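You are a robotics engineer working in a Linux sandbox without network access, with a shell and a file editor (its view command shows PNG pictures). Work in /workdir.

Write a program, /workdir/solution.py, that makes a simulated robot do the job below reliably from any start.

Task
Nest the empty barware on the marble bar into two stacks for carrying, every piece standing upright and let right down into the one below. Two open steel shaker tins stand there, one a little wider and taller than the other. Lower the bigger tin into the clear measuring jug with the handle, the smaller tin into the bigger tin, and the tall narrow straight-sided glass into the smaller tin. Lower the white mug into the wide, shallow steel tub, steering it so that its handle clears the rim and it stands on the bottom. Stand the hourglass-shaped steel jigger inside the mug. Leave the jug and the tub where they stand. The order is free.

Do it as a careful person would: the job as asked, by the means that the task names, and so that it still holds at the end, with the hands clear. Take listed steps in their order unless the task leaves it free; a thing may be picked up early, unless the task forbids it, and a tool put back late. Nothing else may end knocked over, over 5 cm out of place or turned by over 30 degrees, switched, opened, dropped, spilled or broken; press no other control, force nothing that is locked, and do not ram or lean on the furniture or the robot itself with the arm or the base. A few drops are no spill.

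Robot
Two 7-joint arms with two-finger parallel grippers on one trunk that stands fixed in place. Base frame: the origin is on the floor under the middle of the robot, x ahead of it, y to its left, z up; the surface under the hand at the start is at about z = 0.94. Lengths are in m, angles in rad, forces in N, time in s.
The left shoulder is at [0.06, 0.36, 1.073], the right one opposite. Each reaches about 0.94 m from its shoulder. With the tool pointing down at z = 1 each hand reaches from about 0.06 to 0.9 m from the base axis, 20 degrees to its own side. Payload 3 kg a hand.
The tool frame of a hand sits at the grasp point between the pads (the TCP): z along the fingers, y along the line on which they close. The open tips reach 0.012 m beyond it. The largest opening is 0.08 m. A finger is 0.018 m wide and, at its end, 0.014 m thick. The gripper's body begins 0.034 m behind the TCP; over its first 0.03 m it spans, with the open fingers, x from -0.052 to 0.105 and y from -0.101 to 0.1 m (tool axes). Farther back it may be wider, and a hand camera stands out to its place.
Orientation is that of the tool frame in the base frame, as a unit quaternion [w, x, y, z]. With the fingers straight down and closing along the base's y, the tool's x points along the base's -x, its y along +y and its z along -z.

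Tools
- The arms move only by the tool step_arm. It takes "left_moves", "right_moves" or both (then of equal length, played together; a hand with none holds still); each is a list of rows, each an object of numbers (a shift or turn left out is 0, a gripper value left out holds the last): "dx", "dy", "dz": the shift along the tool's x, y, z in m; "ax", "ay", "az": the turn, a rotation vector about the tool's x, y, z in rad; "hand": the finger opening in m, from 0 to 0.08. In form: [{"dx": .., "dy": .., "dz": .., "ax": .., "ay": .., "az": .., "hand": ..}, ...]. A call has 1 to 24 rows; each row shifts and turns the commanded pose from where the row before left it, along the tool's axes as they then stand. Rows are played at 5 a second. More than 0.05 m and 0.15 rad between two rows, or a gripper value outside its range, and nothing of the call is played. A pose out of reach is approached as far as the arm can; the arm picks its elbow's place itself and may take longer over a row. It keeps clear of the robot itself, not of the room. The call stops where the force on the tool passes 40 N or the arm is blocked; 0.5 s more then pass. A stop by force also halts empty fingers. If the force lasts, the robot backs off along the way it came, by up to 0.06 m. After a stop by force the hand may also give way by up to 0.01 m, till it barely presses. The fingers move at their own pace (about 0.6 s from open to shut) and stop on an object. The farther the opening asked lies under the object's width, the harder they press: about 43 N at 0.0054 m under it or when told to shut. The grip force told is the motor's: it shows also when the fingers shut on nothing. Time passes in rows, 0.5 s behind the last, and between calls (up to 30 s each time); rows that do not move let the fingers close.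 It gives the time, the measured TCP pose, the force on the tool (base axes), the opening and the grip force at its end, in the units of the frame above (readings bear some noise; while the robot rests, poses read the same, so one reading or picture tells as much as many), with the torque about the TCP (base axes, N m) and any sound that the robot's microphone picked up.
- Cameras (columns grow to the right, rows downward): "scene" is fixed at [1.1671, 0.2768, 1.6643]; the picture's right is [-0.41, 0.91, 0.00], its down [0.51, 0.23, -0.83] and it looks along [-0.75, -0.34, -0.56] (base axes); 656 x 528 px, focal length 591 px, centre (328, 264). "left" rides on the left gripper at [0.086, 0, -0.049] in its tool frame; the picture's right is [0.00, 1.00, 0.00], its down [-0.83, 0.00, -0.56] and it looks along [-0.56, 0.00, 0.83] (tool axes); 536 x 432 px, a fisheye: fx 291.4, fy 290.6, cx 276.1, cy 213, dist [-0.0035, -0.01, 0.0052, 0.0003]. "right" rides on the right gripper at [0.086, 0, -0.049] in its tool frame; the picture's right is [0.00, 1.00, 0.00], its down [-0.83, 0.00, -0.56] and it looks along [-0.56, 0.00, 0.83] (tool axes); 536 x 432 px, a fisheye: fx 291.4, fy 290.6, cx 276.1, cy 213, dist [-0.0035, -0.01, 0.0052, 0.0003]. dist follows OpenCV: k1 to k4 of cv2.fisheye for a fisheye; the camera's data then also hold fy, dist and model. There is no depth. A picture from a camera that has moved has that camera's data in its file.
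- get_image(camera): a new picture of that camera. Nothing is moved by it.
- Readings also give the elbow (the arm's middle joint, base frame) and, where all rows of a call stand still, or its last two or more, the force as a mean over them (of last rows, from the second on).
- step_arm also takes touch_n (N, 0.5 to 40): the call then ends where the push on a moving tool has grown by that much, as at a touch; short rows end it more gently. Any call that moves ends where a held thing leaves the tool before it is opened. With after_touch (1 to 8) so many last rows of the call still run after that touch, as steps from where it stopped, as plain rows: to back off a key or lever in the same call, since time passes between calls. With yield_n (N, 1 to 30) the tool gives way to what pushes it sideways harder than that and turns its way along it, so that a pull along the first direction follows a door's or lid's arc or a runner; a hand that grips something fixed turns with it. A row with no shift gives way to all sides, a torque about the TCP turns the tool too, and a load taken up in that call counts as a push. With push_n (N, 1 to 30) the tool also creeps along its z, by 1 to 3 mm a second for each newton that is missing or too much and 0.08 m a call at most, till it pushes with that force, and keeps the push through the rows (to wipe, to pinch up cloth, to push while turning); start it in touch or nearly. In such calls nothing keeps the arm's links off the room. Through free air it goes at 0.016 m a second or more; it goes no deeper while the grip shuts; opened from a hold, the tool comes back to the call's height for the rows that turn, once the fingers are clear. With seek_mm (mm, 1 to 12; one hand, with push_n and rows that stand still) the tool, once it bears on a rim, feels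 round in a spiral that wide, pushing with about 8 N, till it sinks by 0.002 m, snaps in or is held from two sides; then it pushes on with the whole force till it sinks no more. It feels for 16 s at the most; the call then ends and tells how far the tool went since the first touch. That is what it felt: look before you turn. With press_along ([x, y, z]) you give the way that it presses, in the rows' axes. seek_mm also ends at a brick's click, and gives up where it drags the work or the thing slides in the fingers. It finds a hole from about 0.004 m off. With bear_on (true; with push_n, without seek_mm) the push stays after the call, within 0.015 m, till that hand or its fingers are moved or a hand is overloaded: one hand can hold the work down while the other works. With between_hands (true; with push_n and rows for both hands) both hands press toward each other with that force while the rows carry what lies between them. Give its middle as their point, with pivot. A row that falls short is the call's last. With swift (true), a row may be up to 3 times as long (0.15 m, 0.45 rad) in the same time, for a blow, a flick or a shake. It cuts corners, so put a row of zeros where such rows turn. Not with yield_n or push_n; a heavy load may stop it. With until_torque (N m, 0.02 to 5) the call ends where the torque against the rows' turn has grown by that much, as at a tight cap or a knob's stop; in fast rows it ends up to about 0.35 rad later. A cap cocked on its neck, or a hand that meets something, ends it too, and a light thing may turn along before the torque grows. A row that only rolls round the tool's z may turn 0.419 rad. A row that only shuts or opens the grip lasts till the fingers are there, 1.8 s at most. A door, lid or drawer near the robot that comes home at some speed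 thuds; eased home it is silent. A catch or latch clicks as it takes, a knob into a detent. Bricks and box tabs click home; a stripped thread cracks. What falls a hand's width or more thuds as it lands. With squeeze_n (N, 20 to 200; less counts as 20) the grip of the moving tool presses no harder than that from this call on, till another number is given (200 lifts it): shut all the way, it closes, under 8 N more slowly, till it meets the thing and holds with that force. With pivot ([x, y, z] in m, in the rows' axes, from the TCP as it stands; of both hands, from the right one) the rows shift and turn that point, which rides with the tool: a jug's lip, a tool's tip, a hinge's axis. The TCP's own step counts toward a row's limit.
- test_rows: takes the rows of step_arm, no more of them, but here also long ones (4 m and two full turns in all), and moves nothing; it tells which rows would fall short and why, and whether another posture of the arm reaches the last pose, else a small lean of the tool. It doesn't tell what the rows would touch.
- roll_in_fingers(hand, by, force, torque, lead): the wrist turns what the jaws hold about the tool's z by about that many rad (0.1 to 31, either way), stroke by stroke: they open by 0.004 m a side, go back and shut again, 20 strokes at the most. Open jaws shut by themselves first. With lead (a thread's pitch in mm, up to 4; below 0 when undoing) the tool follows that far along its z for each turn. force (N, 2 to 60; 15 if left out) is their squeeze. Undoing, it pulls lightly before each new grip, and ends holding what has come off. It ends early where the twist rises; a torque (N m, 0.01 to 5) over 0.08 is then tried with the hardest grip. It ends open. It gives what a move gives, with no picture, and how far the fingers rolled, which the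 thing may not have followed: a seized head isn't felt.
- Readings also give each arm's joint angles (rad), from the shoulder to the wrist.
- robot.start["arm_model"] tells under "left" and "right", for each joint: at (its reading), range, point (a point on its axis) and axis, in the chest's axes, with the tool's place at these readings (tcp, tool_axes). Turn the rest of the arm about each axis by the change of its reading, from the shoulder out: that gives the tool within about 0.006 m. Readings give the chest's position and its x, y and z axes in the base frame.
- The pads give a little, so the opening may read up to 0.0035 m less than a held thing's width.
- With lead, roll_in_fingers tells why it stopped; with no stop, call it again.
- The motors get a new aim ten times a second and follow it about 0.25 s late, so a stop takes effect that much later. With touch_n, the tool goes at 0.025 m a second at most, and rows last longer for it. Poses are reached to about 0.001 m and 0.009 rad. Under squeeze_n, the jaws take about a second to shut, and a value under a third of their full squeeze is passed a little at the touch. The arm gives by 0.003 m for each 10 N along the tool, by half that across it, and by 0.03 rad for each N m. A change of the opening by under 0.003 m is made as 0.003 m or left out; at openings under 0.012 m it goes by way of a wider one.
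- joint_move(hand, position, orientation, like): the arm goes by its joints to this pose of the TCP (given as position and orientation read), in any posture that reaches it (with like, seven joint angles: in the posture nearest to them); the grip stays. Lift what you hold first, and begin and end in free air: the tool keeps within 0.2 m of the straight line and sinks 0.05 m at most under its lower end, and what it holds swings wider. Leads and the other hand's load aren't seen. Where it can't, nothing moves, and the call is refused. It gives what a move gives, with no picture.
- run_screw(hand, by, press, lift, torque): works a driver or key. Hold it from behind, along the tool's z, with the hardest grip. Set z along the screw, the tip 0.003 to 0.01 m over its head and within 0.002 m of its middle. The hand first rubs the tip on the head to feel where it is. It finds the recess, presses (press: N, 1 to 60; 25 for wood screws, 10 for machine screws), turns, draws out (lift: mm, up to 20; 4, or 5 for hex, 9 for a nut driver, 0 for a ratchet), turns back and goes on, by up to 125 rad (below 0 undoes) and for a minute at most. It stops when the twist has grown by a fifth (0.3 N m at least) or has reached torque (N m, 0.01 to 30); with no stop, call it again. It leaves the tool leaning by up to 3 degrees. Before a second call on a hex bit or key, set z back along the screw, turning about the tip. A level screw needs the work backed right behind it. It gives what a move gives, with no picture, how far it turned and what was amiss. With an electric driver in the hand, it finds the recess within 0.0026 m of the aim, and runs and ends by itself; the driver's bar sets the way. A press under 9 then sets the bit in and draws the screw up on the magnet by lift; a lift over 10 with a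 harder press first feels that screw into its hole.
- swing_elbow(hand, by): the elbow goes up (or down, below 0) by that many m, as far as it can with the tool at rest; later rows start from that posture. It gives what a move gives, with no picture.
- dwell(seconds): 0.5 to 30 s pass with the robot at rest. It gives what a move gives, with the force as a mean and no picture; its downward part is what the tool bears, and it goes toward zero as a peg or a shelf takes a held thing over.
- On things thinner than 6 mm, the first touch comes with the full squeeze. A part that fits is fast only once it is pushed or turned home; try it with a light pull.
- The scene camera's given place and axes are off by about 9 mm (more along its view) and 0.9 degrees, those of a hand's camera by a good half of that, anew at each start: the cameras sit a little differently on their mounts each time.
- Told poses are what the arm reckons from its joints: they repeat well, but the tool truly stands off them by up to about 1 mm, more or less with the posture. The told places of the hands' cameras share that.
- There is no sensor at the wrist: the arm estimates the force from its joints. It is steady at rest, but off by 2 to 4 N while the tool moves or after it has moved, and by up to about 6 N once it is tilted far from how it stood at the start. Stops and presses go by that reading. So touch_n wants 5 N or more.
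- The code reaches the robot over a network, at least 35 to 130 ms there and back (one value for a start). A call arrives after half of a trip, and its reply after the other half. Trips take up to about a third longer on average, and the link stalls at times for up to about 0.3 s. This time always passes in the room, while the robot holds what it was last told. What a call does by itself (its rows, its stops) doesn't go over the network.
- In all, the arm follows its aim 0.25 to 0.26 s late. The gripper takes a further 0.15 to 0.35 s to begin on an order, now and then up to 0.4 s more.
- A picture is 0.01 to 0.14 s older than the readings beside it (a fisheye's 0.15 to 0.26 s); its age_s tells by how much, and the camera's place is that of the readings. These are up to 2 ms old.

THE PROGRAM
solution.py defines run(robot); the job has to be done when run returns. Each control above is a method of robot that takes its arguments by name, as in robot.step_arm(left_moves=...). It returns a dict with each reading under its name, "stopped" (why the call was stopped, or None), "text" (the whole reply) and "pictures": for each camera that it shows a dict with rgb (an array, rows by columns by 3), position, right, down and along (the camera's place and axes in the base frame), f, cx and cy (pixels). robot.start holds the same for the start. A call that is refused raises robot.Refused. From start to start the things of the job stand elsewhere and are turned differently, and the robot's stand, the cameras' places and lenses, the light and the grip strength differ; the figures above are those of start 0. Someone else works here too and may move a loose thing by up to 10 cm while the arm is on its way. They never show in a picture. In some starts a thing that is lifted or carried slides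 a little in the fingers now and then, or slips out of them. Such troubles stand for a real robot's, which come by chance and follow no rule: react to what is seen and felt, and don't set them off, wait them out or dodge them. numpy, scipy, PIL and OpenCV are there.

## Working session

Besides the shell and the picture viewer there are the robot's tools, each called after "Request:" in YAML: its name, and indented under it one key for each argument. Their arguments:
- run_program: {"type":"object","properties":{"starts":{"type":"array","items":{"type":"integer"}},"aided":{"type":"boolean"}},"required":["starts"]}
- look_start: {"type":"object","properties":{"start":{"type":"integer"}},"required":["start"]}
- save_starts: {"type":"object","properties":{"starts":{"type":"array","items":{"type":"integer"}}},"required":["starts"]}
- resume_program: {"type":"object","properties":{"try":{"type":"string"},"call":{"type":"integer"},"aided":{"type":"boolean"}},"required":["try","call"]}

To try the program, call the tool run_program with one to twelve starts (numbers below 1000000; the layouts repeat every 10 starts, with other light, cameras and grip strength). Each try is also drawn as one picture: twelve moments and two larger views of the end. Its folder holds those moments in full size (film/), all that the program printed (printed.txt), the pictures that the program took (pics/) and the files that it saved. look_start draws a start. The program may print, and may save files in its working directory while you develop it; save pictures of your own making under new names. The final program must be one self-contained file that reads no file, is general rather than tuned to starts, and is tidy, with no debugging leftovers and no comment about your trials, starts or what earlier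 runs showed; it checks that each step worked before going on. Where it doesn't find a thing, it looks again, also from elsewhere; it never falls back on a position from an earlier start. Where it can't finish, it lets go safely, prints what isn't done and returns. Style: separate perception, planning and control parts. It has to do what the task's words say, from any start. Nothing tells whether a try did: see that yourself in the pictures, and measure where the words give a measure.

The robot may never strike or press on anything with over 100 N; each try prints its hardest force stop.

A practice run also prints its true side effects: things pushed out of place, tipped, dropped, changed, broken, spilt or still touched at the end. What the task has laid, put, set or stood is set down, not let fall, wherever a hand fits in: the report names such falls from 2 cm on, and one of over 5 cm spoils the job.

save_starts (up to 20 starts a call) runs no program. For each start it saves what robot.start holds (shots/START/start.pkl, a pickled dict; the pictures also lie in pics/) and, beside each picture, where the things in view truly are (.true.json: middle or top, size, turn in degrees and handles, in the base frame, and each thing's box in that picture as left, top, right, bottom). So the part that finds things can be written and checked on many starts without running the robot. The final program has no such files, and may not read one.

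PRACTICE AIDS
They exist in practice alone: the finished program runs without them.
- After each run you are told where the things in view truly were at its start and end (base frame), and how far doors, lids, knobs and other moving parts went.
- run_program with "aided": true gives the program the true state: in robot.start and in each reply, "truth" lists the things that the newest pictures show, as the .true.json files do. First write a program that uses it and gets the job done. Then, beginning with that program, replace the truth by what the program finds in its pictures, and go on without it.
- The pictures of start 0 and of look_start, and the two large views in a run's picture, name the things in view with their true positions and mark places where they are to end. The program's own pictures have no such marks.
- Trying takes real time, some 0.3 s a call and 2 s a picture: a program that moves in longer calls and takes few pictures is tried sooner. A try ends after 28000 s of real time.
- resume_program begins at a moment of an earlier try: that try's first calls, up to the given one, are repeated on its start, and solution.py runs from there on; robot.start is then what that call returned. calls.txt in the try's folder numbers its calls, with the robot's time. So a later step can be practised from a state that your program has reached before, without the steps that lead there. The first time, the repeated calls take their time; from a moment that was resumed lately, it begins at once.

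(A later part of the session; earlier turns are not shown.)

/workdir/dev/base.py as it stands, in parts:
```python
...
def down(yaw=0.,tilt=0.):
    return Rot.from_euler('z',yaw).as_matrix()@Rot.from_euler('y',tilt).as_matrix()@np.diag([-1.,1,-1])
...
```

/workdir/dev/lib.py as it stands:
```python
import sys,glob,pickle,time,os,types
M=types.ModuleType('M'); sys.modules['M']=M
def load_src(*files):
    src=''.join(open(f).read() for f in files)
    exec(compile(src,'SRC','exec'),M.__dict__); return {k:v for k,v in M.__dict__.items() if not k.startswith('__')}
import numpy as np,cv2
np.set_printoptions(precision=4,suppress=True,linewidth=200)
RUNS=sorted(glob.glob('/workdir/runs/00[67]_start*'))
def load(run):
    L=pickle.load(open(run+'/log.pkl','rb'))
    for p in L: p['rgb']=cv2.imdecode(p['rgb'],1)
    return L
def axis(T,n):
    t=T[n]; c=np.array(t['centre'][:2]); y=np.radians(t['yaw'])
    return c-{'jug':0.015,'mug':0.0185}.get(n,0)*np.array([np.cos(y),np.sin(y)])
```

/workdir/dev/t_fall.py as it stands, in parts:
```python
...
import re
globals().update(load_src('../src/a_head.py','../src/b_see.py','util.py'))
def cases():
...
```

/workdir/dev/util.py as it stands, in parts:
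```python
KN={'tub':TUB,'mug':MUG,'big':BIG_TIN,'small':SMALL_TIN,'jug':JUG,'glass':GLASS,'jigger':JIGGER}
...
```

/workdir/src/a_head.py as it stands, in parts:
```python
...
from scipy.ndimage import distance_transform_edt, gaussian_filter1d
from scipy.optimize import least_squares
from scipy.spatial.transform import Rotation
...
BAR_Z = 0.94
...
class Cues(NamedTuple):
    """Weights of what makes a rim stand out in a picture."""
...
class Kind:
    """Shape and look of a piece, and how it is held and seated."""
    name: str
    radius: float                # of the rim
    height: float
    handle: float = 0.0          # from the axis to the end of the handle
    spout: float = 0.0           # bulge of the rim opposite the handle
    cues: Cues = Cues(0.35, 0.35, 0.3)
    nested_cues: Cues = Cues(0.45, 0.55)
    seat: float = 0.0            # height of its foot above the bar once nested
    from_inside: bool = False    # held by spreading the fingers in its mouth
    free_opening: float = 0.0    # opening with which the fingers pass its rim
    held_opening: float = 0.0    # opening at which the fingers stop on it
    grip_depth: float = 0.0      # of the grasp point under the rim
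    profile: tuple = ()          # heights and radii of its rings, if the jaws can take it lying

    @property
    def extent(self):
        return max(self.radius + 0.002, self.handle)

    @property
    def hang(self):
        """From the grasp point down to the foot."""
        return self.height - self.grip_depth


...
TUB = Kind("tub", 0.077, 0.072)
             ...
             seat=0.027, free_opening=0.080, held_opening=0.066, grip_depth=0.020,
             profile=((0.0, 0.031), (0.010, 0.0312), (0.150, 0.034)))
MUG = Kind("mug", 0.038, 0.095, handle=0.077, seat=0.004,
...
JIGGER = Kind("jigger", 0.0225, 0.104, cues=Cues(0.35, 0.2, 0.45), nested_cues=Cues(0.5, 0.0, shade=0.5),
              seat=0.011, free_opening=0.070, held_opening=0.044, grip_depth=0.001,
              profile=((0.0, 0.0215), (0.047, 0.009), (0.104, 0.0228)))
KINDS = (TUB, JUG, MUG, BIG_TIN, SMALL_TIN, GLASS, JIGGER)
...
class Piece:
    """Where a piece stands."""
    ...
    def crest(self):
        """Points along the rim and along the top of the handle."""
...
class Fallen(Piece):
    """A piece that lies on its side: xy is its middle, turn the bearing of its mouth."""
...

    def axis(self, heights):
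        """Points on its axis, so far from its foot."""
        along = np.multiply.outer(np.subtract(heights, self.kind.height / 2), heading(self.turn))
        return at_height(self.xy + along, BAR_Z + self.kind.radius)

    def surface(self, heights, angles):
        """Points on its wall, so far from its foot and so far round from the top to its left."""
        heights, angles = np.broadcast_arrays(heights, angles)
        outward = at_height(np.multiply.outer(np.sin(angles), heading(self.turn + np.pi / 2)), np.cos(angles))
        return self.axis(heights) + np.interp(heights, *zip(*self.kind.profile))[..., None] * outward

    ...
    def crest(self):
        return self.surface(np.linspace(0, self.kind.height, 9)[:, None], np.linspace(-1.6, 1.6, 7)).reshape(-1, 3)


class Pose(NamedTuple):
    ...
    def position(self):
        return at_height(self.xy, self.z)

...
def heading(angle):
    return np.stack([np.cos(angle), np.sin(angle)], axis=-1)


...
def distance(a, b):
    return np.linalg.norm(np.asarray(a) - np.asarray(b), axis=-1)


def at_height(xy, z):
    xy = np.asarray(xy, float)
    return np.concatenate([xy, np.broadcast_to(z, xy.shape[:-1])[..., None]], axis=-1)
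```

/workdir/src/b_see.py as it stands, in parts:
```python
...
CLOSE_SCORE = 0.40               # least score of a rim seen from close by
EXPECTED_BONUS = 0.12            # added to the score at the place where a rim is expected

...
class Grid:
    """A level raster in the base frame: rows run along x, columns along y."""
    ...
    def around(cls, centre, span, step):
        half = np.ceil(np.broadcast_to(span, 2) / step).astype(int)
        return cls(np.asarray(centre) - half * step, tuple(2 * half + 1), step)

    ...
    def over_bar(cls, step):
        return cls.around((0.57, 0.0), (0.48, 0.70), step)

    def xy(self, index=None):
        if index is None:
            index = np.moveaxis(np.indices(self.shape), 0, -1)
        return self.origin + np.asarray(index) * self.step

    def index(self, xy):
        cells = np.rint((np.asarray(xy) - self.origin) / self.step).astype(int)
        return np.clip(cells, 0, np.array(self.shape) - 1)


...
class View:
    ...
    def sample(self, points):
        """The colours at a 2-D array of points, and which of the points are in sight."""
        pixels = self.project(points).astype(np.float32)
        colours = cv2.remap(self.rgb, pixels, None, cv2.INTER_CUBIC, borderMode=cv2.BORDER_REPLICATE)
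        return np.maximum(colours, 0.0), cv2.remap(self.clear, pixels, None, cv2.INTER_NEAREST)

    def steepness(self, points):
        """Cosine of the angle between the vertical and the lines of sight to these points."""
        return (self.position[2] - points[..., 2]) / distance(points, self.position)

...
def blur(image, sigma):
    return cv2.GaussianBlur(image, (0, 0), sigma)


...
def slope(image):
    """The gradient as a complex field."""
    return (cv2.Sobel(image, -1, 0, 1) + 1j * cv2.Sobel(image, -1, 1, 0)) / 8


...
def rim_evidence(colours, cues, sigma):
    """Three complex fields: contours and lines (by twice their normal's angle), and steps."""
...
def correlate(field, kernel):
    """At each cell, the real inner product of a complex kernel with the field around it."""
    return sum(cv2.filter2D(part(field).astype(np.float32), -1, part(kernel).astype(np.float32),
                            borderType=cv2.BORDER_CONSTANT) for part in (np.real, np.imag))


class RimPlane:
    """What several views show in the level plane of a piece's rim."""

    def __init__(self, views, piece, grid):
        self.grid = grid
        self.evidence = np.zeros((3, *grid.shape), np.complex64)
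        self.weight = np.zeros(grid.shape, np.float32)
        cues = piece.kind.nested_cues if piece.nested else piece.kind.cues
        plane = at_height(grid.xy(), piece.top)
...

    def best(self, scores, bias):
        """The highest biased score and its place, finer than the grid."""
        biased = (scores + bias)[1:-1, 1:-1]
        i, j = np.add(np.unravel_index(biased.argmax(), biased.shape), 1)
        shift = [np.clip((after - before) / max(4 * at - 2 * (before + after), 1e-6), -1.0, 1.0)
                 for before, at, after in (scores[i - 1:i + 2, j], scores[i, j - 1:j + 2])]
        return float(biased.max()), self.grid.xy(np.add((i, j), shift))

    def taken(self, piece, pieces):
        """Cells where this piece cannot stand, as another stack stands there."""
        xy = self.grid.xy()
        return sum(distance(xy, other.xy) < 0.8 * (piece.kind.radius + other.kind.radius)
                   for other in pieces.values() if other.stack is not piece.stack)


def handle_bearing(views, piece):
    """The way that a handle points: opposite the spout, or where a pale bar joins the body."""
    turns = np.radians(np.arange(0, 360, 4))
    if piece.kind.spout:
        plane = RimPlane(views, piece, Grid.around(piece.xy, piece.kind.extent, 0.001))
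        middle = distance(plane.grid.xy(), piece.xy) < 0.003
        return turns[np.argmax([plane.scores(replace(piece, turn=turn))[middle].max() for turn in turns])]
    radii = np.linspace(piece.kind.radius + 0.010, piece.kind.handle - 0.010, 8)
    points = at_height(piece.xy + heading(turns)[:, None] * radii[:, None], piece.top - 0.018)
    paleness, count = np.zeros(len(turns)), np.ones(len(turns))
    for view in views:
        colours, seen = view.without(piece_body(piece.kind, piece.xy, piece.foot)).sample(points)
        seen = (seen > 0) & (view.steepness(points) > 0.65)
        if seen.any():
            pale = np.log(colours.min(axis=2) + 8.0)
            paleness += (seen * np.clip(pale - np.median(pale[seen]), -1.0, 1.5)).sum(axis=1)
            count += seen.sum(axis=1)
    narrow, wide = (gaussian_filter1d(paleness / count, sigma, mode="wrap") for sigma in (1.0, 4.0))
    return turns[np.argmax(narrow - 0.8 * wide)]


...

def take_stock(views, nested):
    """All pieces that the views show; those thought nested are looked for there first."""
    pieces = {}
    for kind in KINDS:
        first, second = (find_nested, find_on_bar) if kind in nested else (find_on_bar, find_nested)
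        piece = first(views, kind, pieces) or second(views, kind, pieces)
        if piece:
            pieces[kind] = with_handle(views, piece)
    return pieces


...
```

```bash
cd /workdir/dev; cat > v_unw.py <<'E'
from t_fall import *
TH={'60':45,'61':-11,'62':116,'63':-81,'64':165,'65':105,'66':-27,'68':57,'69':-120}; ims=[]
for name,n,T,V,C,d in cases():
    if n!='jigger' or not C: continue
    p=Fallen(JIGGER,np.array(T[n]['centre'][:2]),turn=np.radians(TH[name])); col=[]
    for v in C:
        eye=v.position-p.axis(0.052); a=np.arctan2(eye[:2]@heading(p.turn+np.pi/2),eye[2])
        im=np.clip(255*(v.sample(p.surface(np.arange(-0.018,0.122,1/3000)[None],a+np.linspace(-1.3,1.3,80)[:,None]))[0]/255)**0.7,0,255)
        for h in (0,0.047,0.057,0.104): im[:8,int((h+0.018)*3000)]=(255,0,0)
        col.append(im)
    ims.append(cv2.putText(np.vstack(col+[np.zeros((6,im.shape[1],3))]).astype(np.uint8),name+' '+str(d),(2,20),0,0.5,(0,255,0)))
cv2.imwrite('../v/unw.png',np.vstack([np.hstack(ims[i:i+3]) for i in (0,3,6)])[...,::-1])
E
python3 v_unw.py
```

```text
(no output)
```

View /workdir/v/unw.png

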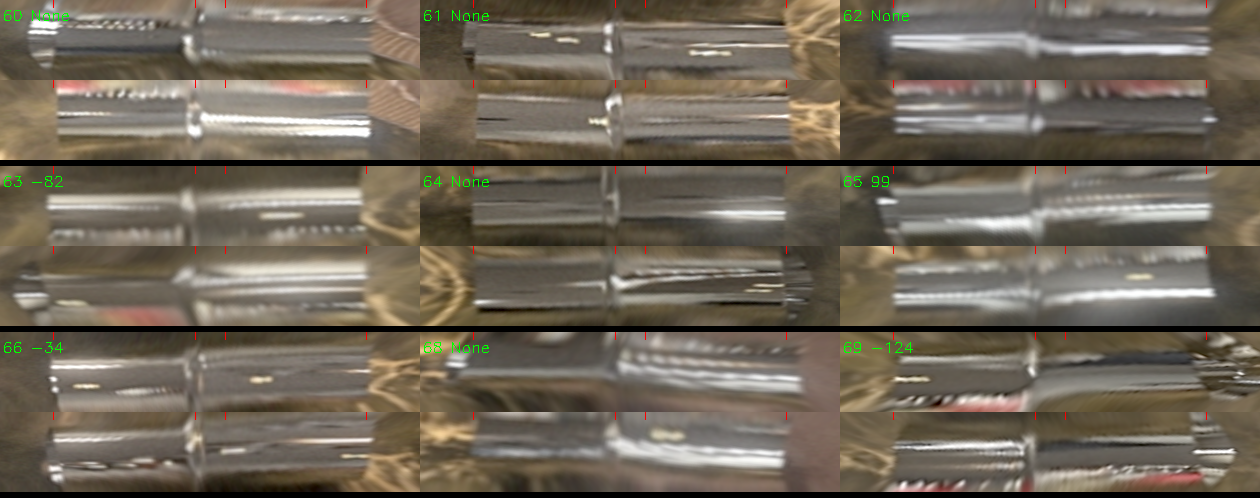

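```bash
cd /workdir && python3 - <<'E'
p='src/a_head.py'; s=open(p).read()
s=s.replace("((0.0, 0.031), (0.010, 0.0312), (0.150, 0.034))","((0.0, 0.030), (0.010, 0.030), (0.150, 0.034))")
s=s.replace("((0.0, 0.0215), (0.047, 0.009), (0.104, 0.0228))","((0.0, 0.021), (0.046, 0.009), (0.104, 0.023))")
s=s.replace('''    def surface(self, heights, angles):
        """Points on its wall, so far''','''    def surface(self, heights, angles, proud=0.0):
        """Points on its wall or proud of it, so far''')
s=s.replace("np.interp(heights, *zip(*self.kind.profile))[..., None] * outward","(np.interp(heights, *zip(*self.kind.profile)) + proud)[..., None] * outward")
s=s.replace("import least_squares","import differential_evolution, least_squares")
open(p,'w').write(s)

p='src/b_see.py'; s=open(p).read()
i=s.index('class RimPlane'); j=s.index('    def best(')
s=s[:i]+'''class Plane:
    """What several views show in a level plane; each counts the more, the steeper it looks down."""

    def __init__(self, views, grid, z, cues, flattest):
        self.grid = grid
        self.evidence = np.zeros((3, *grid.shape), np.complex64)
        self.weight = np.zeros(grid.shape, np.float32)
        points = at_height(grid.xy(), z)
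        for view in views:
            span = 2.2 * (view.position[2] - z)
            low, high = grid.index(view.position[:2] - span), grid.index(view.position[:2] + span) + 1
            part = np.s_[low[0]:high[0], low[1]:high[1]]
            colours, seen = view.sample(points[part])
            weight = cv2.erode(seen, np.ones((7, 7), np.uint8)) * np.clip(
                (view.steepness(points[part]) - flattest) / 0.3, 0.0, 1.0).astype(np.float32)
            self.evidence[(..., *part)] += weight * rim_evidence(colours, cues, max(0.001 / grid.step, 0.66))
            self.weight[part] += weight

    @classmethod
    def of_rim(cls, views, piece, grid):
        return cls(views, grid, piece.top, piece.kind.nested_cues if piece.nested else piece.kind.cues, 0.42)

    def scores(self, piece, doubt=0.15, width=0.0006):
        """How well this piece's outline fits with its middle at each cell; less where little is seen."""
        beyond = piece.beyond(Grid.around((0, 0), piece.extent + 0.005, self.grid.step).xy() @ [1, 1j])
        normal = np.exp(1j * np.angle(slope(beyond)))

        def band(sigma, outward=0.0):
            weights = np.exp(-0.5 * ((beyond - outward) / sigma) ** 2)
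            return weights / weights.sum()

        wide = band(width + 0.0006)
        kernels = wide * normal ** 2, band(width) * normal ** 2, band(width, 0.0012) * normal
        return sum(map(correlate, self.evidence, kernels)) / (correlate(self.weight, wide) + doubt)

'''+s[j:]
s=s.replace("RimPlane(views","Plane.of_rim(views")
s=s.replace('''def take_stock(''','''def contrast(view, inner, outer):
    """How clearly pairs of points differ, and how clearly the outer ones are the yellower."""
    (a, seen_a), (b, seen_b) = view.sample(inner), view.sample(outer)
    step = (np.log(b + 8.0) - np.log(a + 8.0)) * (seen_a & seen_b)[..., None]
    return np.tanh(np.linalg.norm(step, axis=-1) / 0.4).mean(), np.tanh(step @ [0.5, 0.5, -1.0] / 0.1).mean()


def lying_fit(view, piece, half=0.0012):
    """How well a view shows this fallen piece: its flanks, its rings and a plain wall between them."""
    eye = view.position - piece.axis(0.0)
    aside = eye[:2] @ heading(piece.turn + np.pi / 2)
    facing, in_sight = np.arctan2(aside, eye[2]), np.arccos(piece.kind.radius / np.hypot(aside, eye[2]))
    flanks, front = facing + in_sight * np.array([-1.0, 1.0]), facing + np.linspace(-1.1, 1.1, 20)
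    rings, wall = np.array(piece.kind.profile)[:, :1], np.linspace(0.004, piece.kind.height - 0.004, 25)[:, None]
    on_rings, on_wall = (contrast(view, piece.surface(heights - half, front), piece.surface(heights + half, front))[0]
                         for heights in (rings, wall))
    return on_rings - on_wall + np.mean(contrast(view, *(piece.surface(wall, flanks, off) for off in (-half, half))))


def fit_fallen(views, rough):
    """The best fit of a fallen piece near this guess, with its mouth at either end: score and piece."""
    middle = rough.axis(rough.kind.height / 2)
    views = sorted(views, key=lambda view: -view.sample(rough.crest()[None])[1].mean() ** 3
                   * view.steepness(middle) / distance(view.position, middle))[:4]
    views = [replace(view, rgb=blur(view.rgb, 0.9)) for view in views]

    def fit(turn):
        def moved(by):
            return Fallen(rough.kind, rough.xy + by[:2], turn=turn + by[2])

        best = differential_evolution(lambda by: -np.mean([lying_fit(view, moved(by)) for view in views]),
                                      np.outer((0.014, 0.014, 0.2), (-1, 1)), popsize=10, maxiter=25, seed=0,
                                      polish=False)
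        return -best.fun, moved(best.x)

    return max(fit(rough.turn), fit(rough.turn + np.pi), key=lambda found: found[0])


def find_fallen(views, kind, pieces, grid=Grid.over_bar(0.002)):
    """The piece of this kind that lies on its side within the grid, clear of the others; or None."""
    if not kind.profile:
        return None
    plane = Plane(views, grid, BAR_Z + kind.radius, Cues(0.4, 0.0, 0.6), 0.68)
    guesses = [Fallen(kind, np.zeros(2), turn=turn) for turn in np.radians(np.arange(0, 180, 6))]
    bias = -plane.taken(guesses[0], pieces)
    (_, xy), guess = max(((plane.best(plane.scores(guess, 0.3, 0.002), bias), guess) for guess in guesses),
                         key=lambda found: found[0][0])
    score, piece = fit_fallen(views, replace(guess, xy=xy))
    return piece if score >= FALLEN_SCORE else None


def take_stock(''')
s=s.replace("EXPECTED_BONUS = 0.12","FALLEN_SCORE = 0.25              # least score of a piece that lies on its side\nEXPECTED_BONUS = 0.12")
s=s.replace("piece.kind.extent","piece.extent")
open(p,'w').write(s)
p='src/a_head.py'; s=open(p).read()
s=s.replace('''    @property
    def stack(self):''','''    @property
    def extent(self):
        return self.kind.extent

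    @property
    def stack(self):''')
s=s.replace('''    def axis(self, heights):''','''    @property
    def extent(self):
        return np.hypot(self.kind.height / 2, self.kind.radius)

    def axis(self, heights):''')
open(p,'w').write(s)
E
sed -i 's/RimPlane/Plane/g' dev/wrap.py
cd dev; cat > t_fine.py <<'E'
from t_fall import *
import lib
de=lib.M.differential_evolution; F=[]
def spy(*a,**k):
    r=de(*a,**k); F.append(-r.fun); return r
lib.M.differential_evolution=spy; lib.M.FALLEN_SCORE=-1
for name,n,T,V,C,d in cases():
    if n!=sys.argv[1]: continue
    P={KN[m]:Piece(KN[m],axis(T,m)) for m in KN if m!=n}; o=[]; t0=time.time(); c=np.array(T[n]['centre'][:2])
    for VV,kw in ((V,{}),(C,dict(grid=Grid.around(c,0.2,0.002)))):
        if not VV: continue
        p=find_fallen(VV,KN[n],P,**kw)
        o.append('%.2f/%.2f e%.1f t%.0f |'%(max(F[-2:]),min(F[-2:]),1000*distance(p.xy,c),(np.degrees(p.turn)+180)%360-180))
    P['x']=Piece(replace(TUB,radius=0.13),c); p=find_fallen(V,KN[n],P)
    print(name,n,d,*o,'false %.2f'%max(F[-2:]),p.xy.round(2),'%.0fs'%(time.time()-t0))
E
export OMP_NUM_THREADS=1; python3 t_fine.py jigger > /tmp/a & python3 t_fine.py glass > /tmp/b; wait; cat /tmp/a /tmp/b
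```

```text
39 jigger None 0.86/0.72 e2.2 t94 | false 0.52 [ 0.65 -0.45] 15s
60 jigger None 0.80/0.70 e0.3 t47 | 0.81/0.75 e4.3 t50 | false 0.34 [0.56 0.47] 17s
61 jigger None 0.92/0.81 e1.0 t-9 | 0.95/0.79 e0.7 t-10 | false 0.50 [ 0.55 -0.36] 17s
62 jigger None 0.87/0.76 e1.4 t117 | 0.83/0.82 e1.4 t117 | false 0.50 [ 0.65 -0.4 ] 18s
63 jigger -82 0.87/0.73 e2.6 t-84 | 0.89/0.74 e2.7 t-85 | false 0.52 [ 0.64 -0.48] 16s
64 jigger None 0.82/0.76 e1.1 t166 | 0.95/0.81 e0.9 t165 | false 0.27 [0.14 0.44] 16s
65 jigger 99 0.85/0.81 e1.2 t104 | 0.89/0.81 e1.8 t100 | false 0.51 [ 0.59 -0.48] 17s
66 jigger -34 0.84/0.77 e2.2 t-30 | 0.87/0.77 e2.0 t-30 | false 0.48 [ 0.55 -0.36] 18s
68 jigger None 0.74/0.61 e2.4 t65 | 0.35/0.33 e171.6 t70 | false 0.35 [0.62 0.43] 17s
69 jigger -124 0.79/0.69 e1.3 t-125 | 0.86/0.70 e1.8 t-124 | false 0.55 [ 0.65 -0.45] 19s
42 glass None 0.84/0.67 e1.0 t-82 | false 0.49 [0.25 0.34] 14s
61 glass -63 0.74/0.59 e0.8 t-64 | 1.07/0.90 e1.7 t-63 | false 0.17 [ 0.13 -0.42] 19s
62 glass 114 0.76/0.66 e0.7 t116 | 0.89/0.76 e0.7 t116 | false 0.41 [ 0.2  -0.26] 16s
63 glass -6 0.72/0.53 e1.6 t-8 | 0.98/0.59 e2.0 t-8 | false 0.29 [0.83 0.25] 17s
64 glass None 0.87/0.65 e0.9 t45 | 1.15/0.79 e1.8 t46 | false 0.38 [0.16 0.49] 17s
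65 glass -58 0.76/0.60 e0.6 t-53 | 1.03/0.72 e0.3 t-53 | false 0.33 [0.78 0.35] 17s
66 glass -74 0.83/0.65 e0.4 t-77 | 1.05/0.69 e0.9 t-78 | false 0.22 [0.13 0.42] 17s
68 glass -59 0.83/0.57 e1.5 t-56 | 1.11/0.73 e1.3 t-57 | false 0.37 [0.87 0.19] 19s
69 glass 22 0.85/0.66 e1.1 t18 | 0.98/0.72 e1.9 t18 | false 0.39 [ 0.19 -0.28] 19s
```

```bash
cd /workdir && ls . src dev old runs | head -150 && cat mk.sh && wc -l src/*
```

```text
.:
dev
mk.sh
old
pics
runs
shots
solution.py
src
start0
v

dev:
__pycache__
base.py
coarse.pkl
collect.py
e1.py
e2.py
e3.py
feat.py
lib.py
list.py
mont.py
mont2.py
show.py
sum.sh
t_all.py
t_bare.py
t_cal.py
t_cal2.py
t_fall.py
t_fine.py
t_glob.py
t_loc.py
t_order.py
t_prof.py
t_rect.py
t_shape.py
topple.py
util.py
v_close.py
v_diff.py
v_lie.py
v_unw.py
wrap.py

old:
a_head.py
b_calib.py
src_v1

runs:
002_start9
003_start2
004_start2
005_start2
006_start1
006_start3
006_start9
007_start20
007_start22
007_start24
007_start25
007_start26
007_start27
007_start28
008_start1
008_start3
009_start30
009_start32
009_start34
009_start35
009_start36
009_start37
009_start38
009_start39
010_start39
011_start40
011_start41
011_start42
011_start43
011_start44
011_start45
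011_start46
011_start47
011_start48
011_start49
011_start51
011_start54
012_start32
013_start60
013_start61
013_start62
013_start63
013_start64
013_start65
013_start66
013_start67
013_start68
013_start69

src:
a_head.py
b_see.py
c_plan.py
d_move.py
e_job.py
#!/bin/bash
cd /workdir; cat src/[a-e]_*.py > solution.py; [ "$1" = dev ] && cat dev/wrap.py >> solution.py; python3 -c "import solution"; rm -rf __pycache__
  211 src/a_head.py
  383 src/b_see.py
  193 src/c_plan.py
   94 src/d_move.py
  220 src/e_job.py
 1101 total
```

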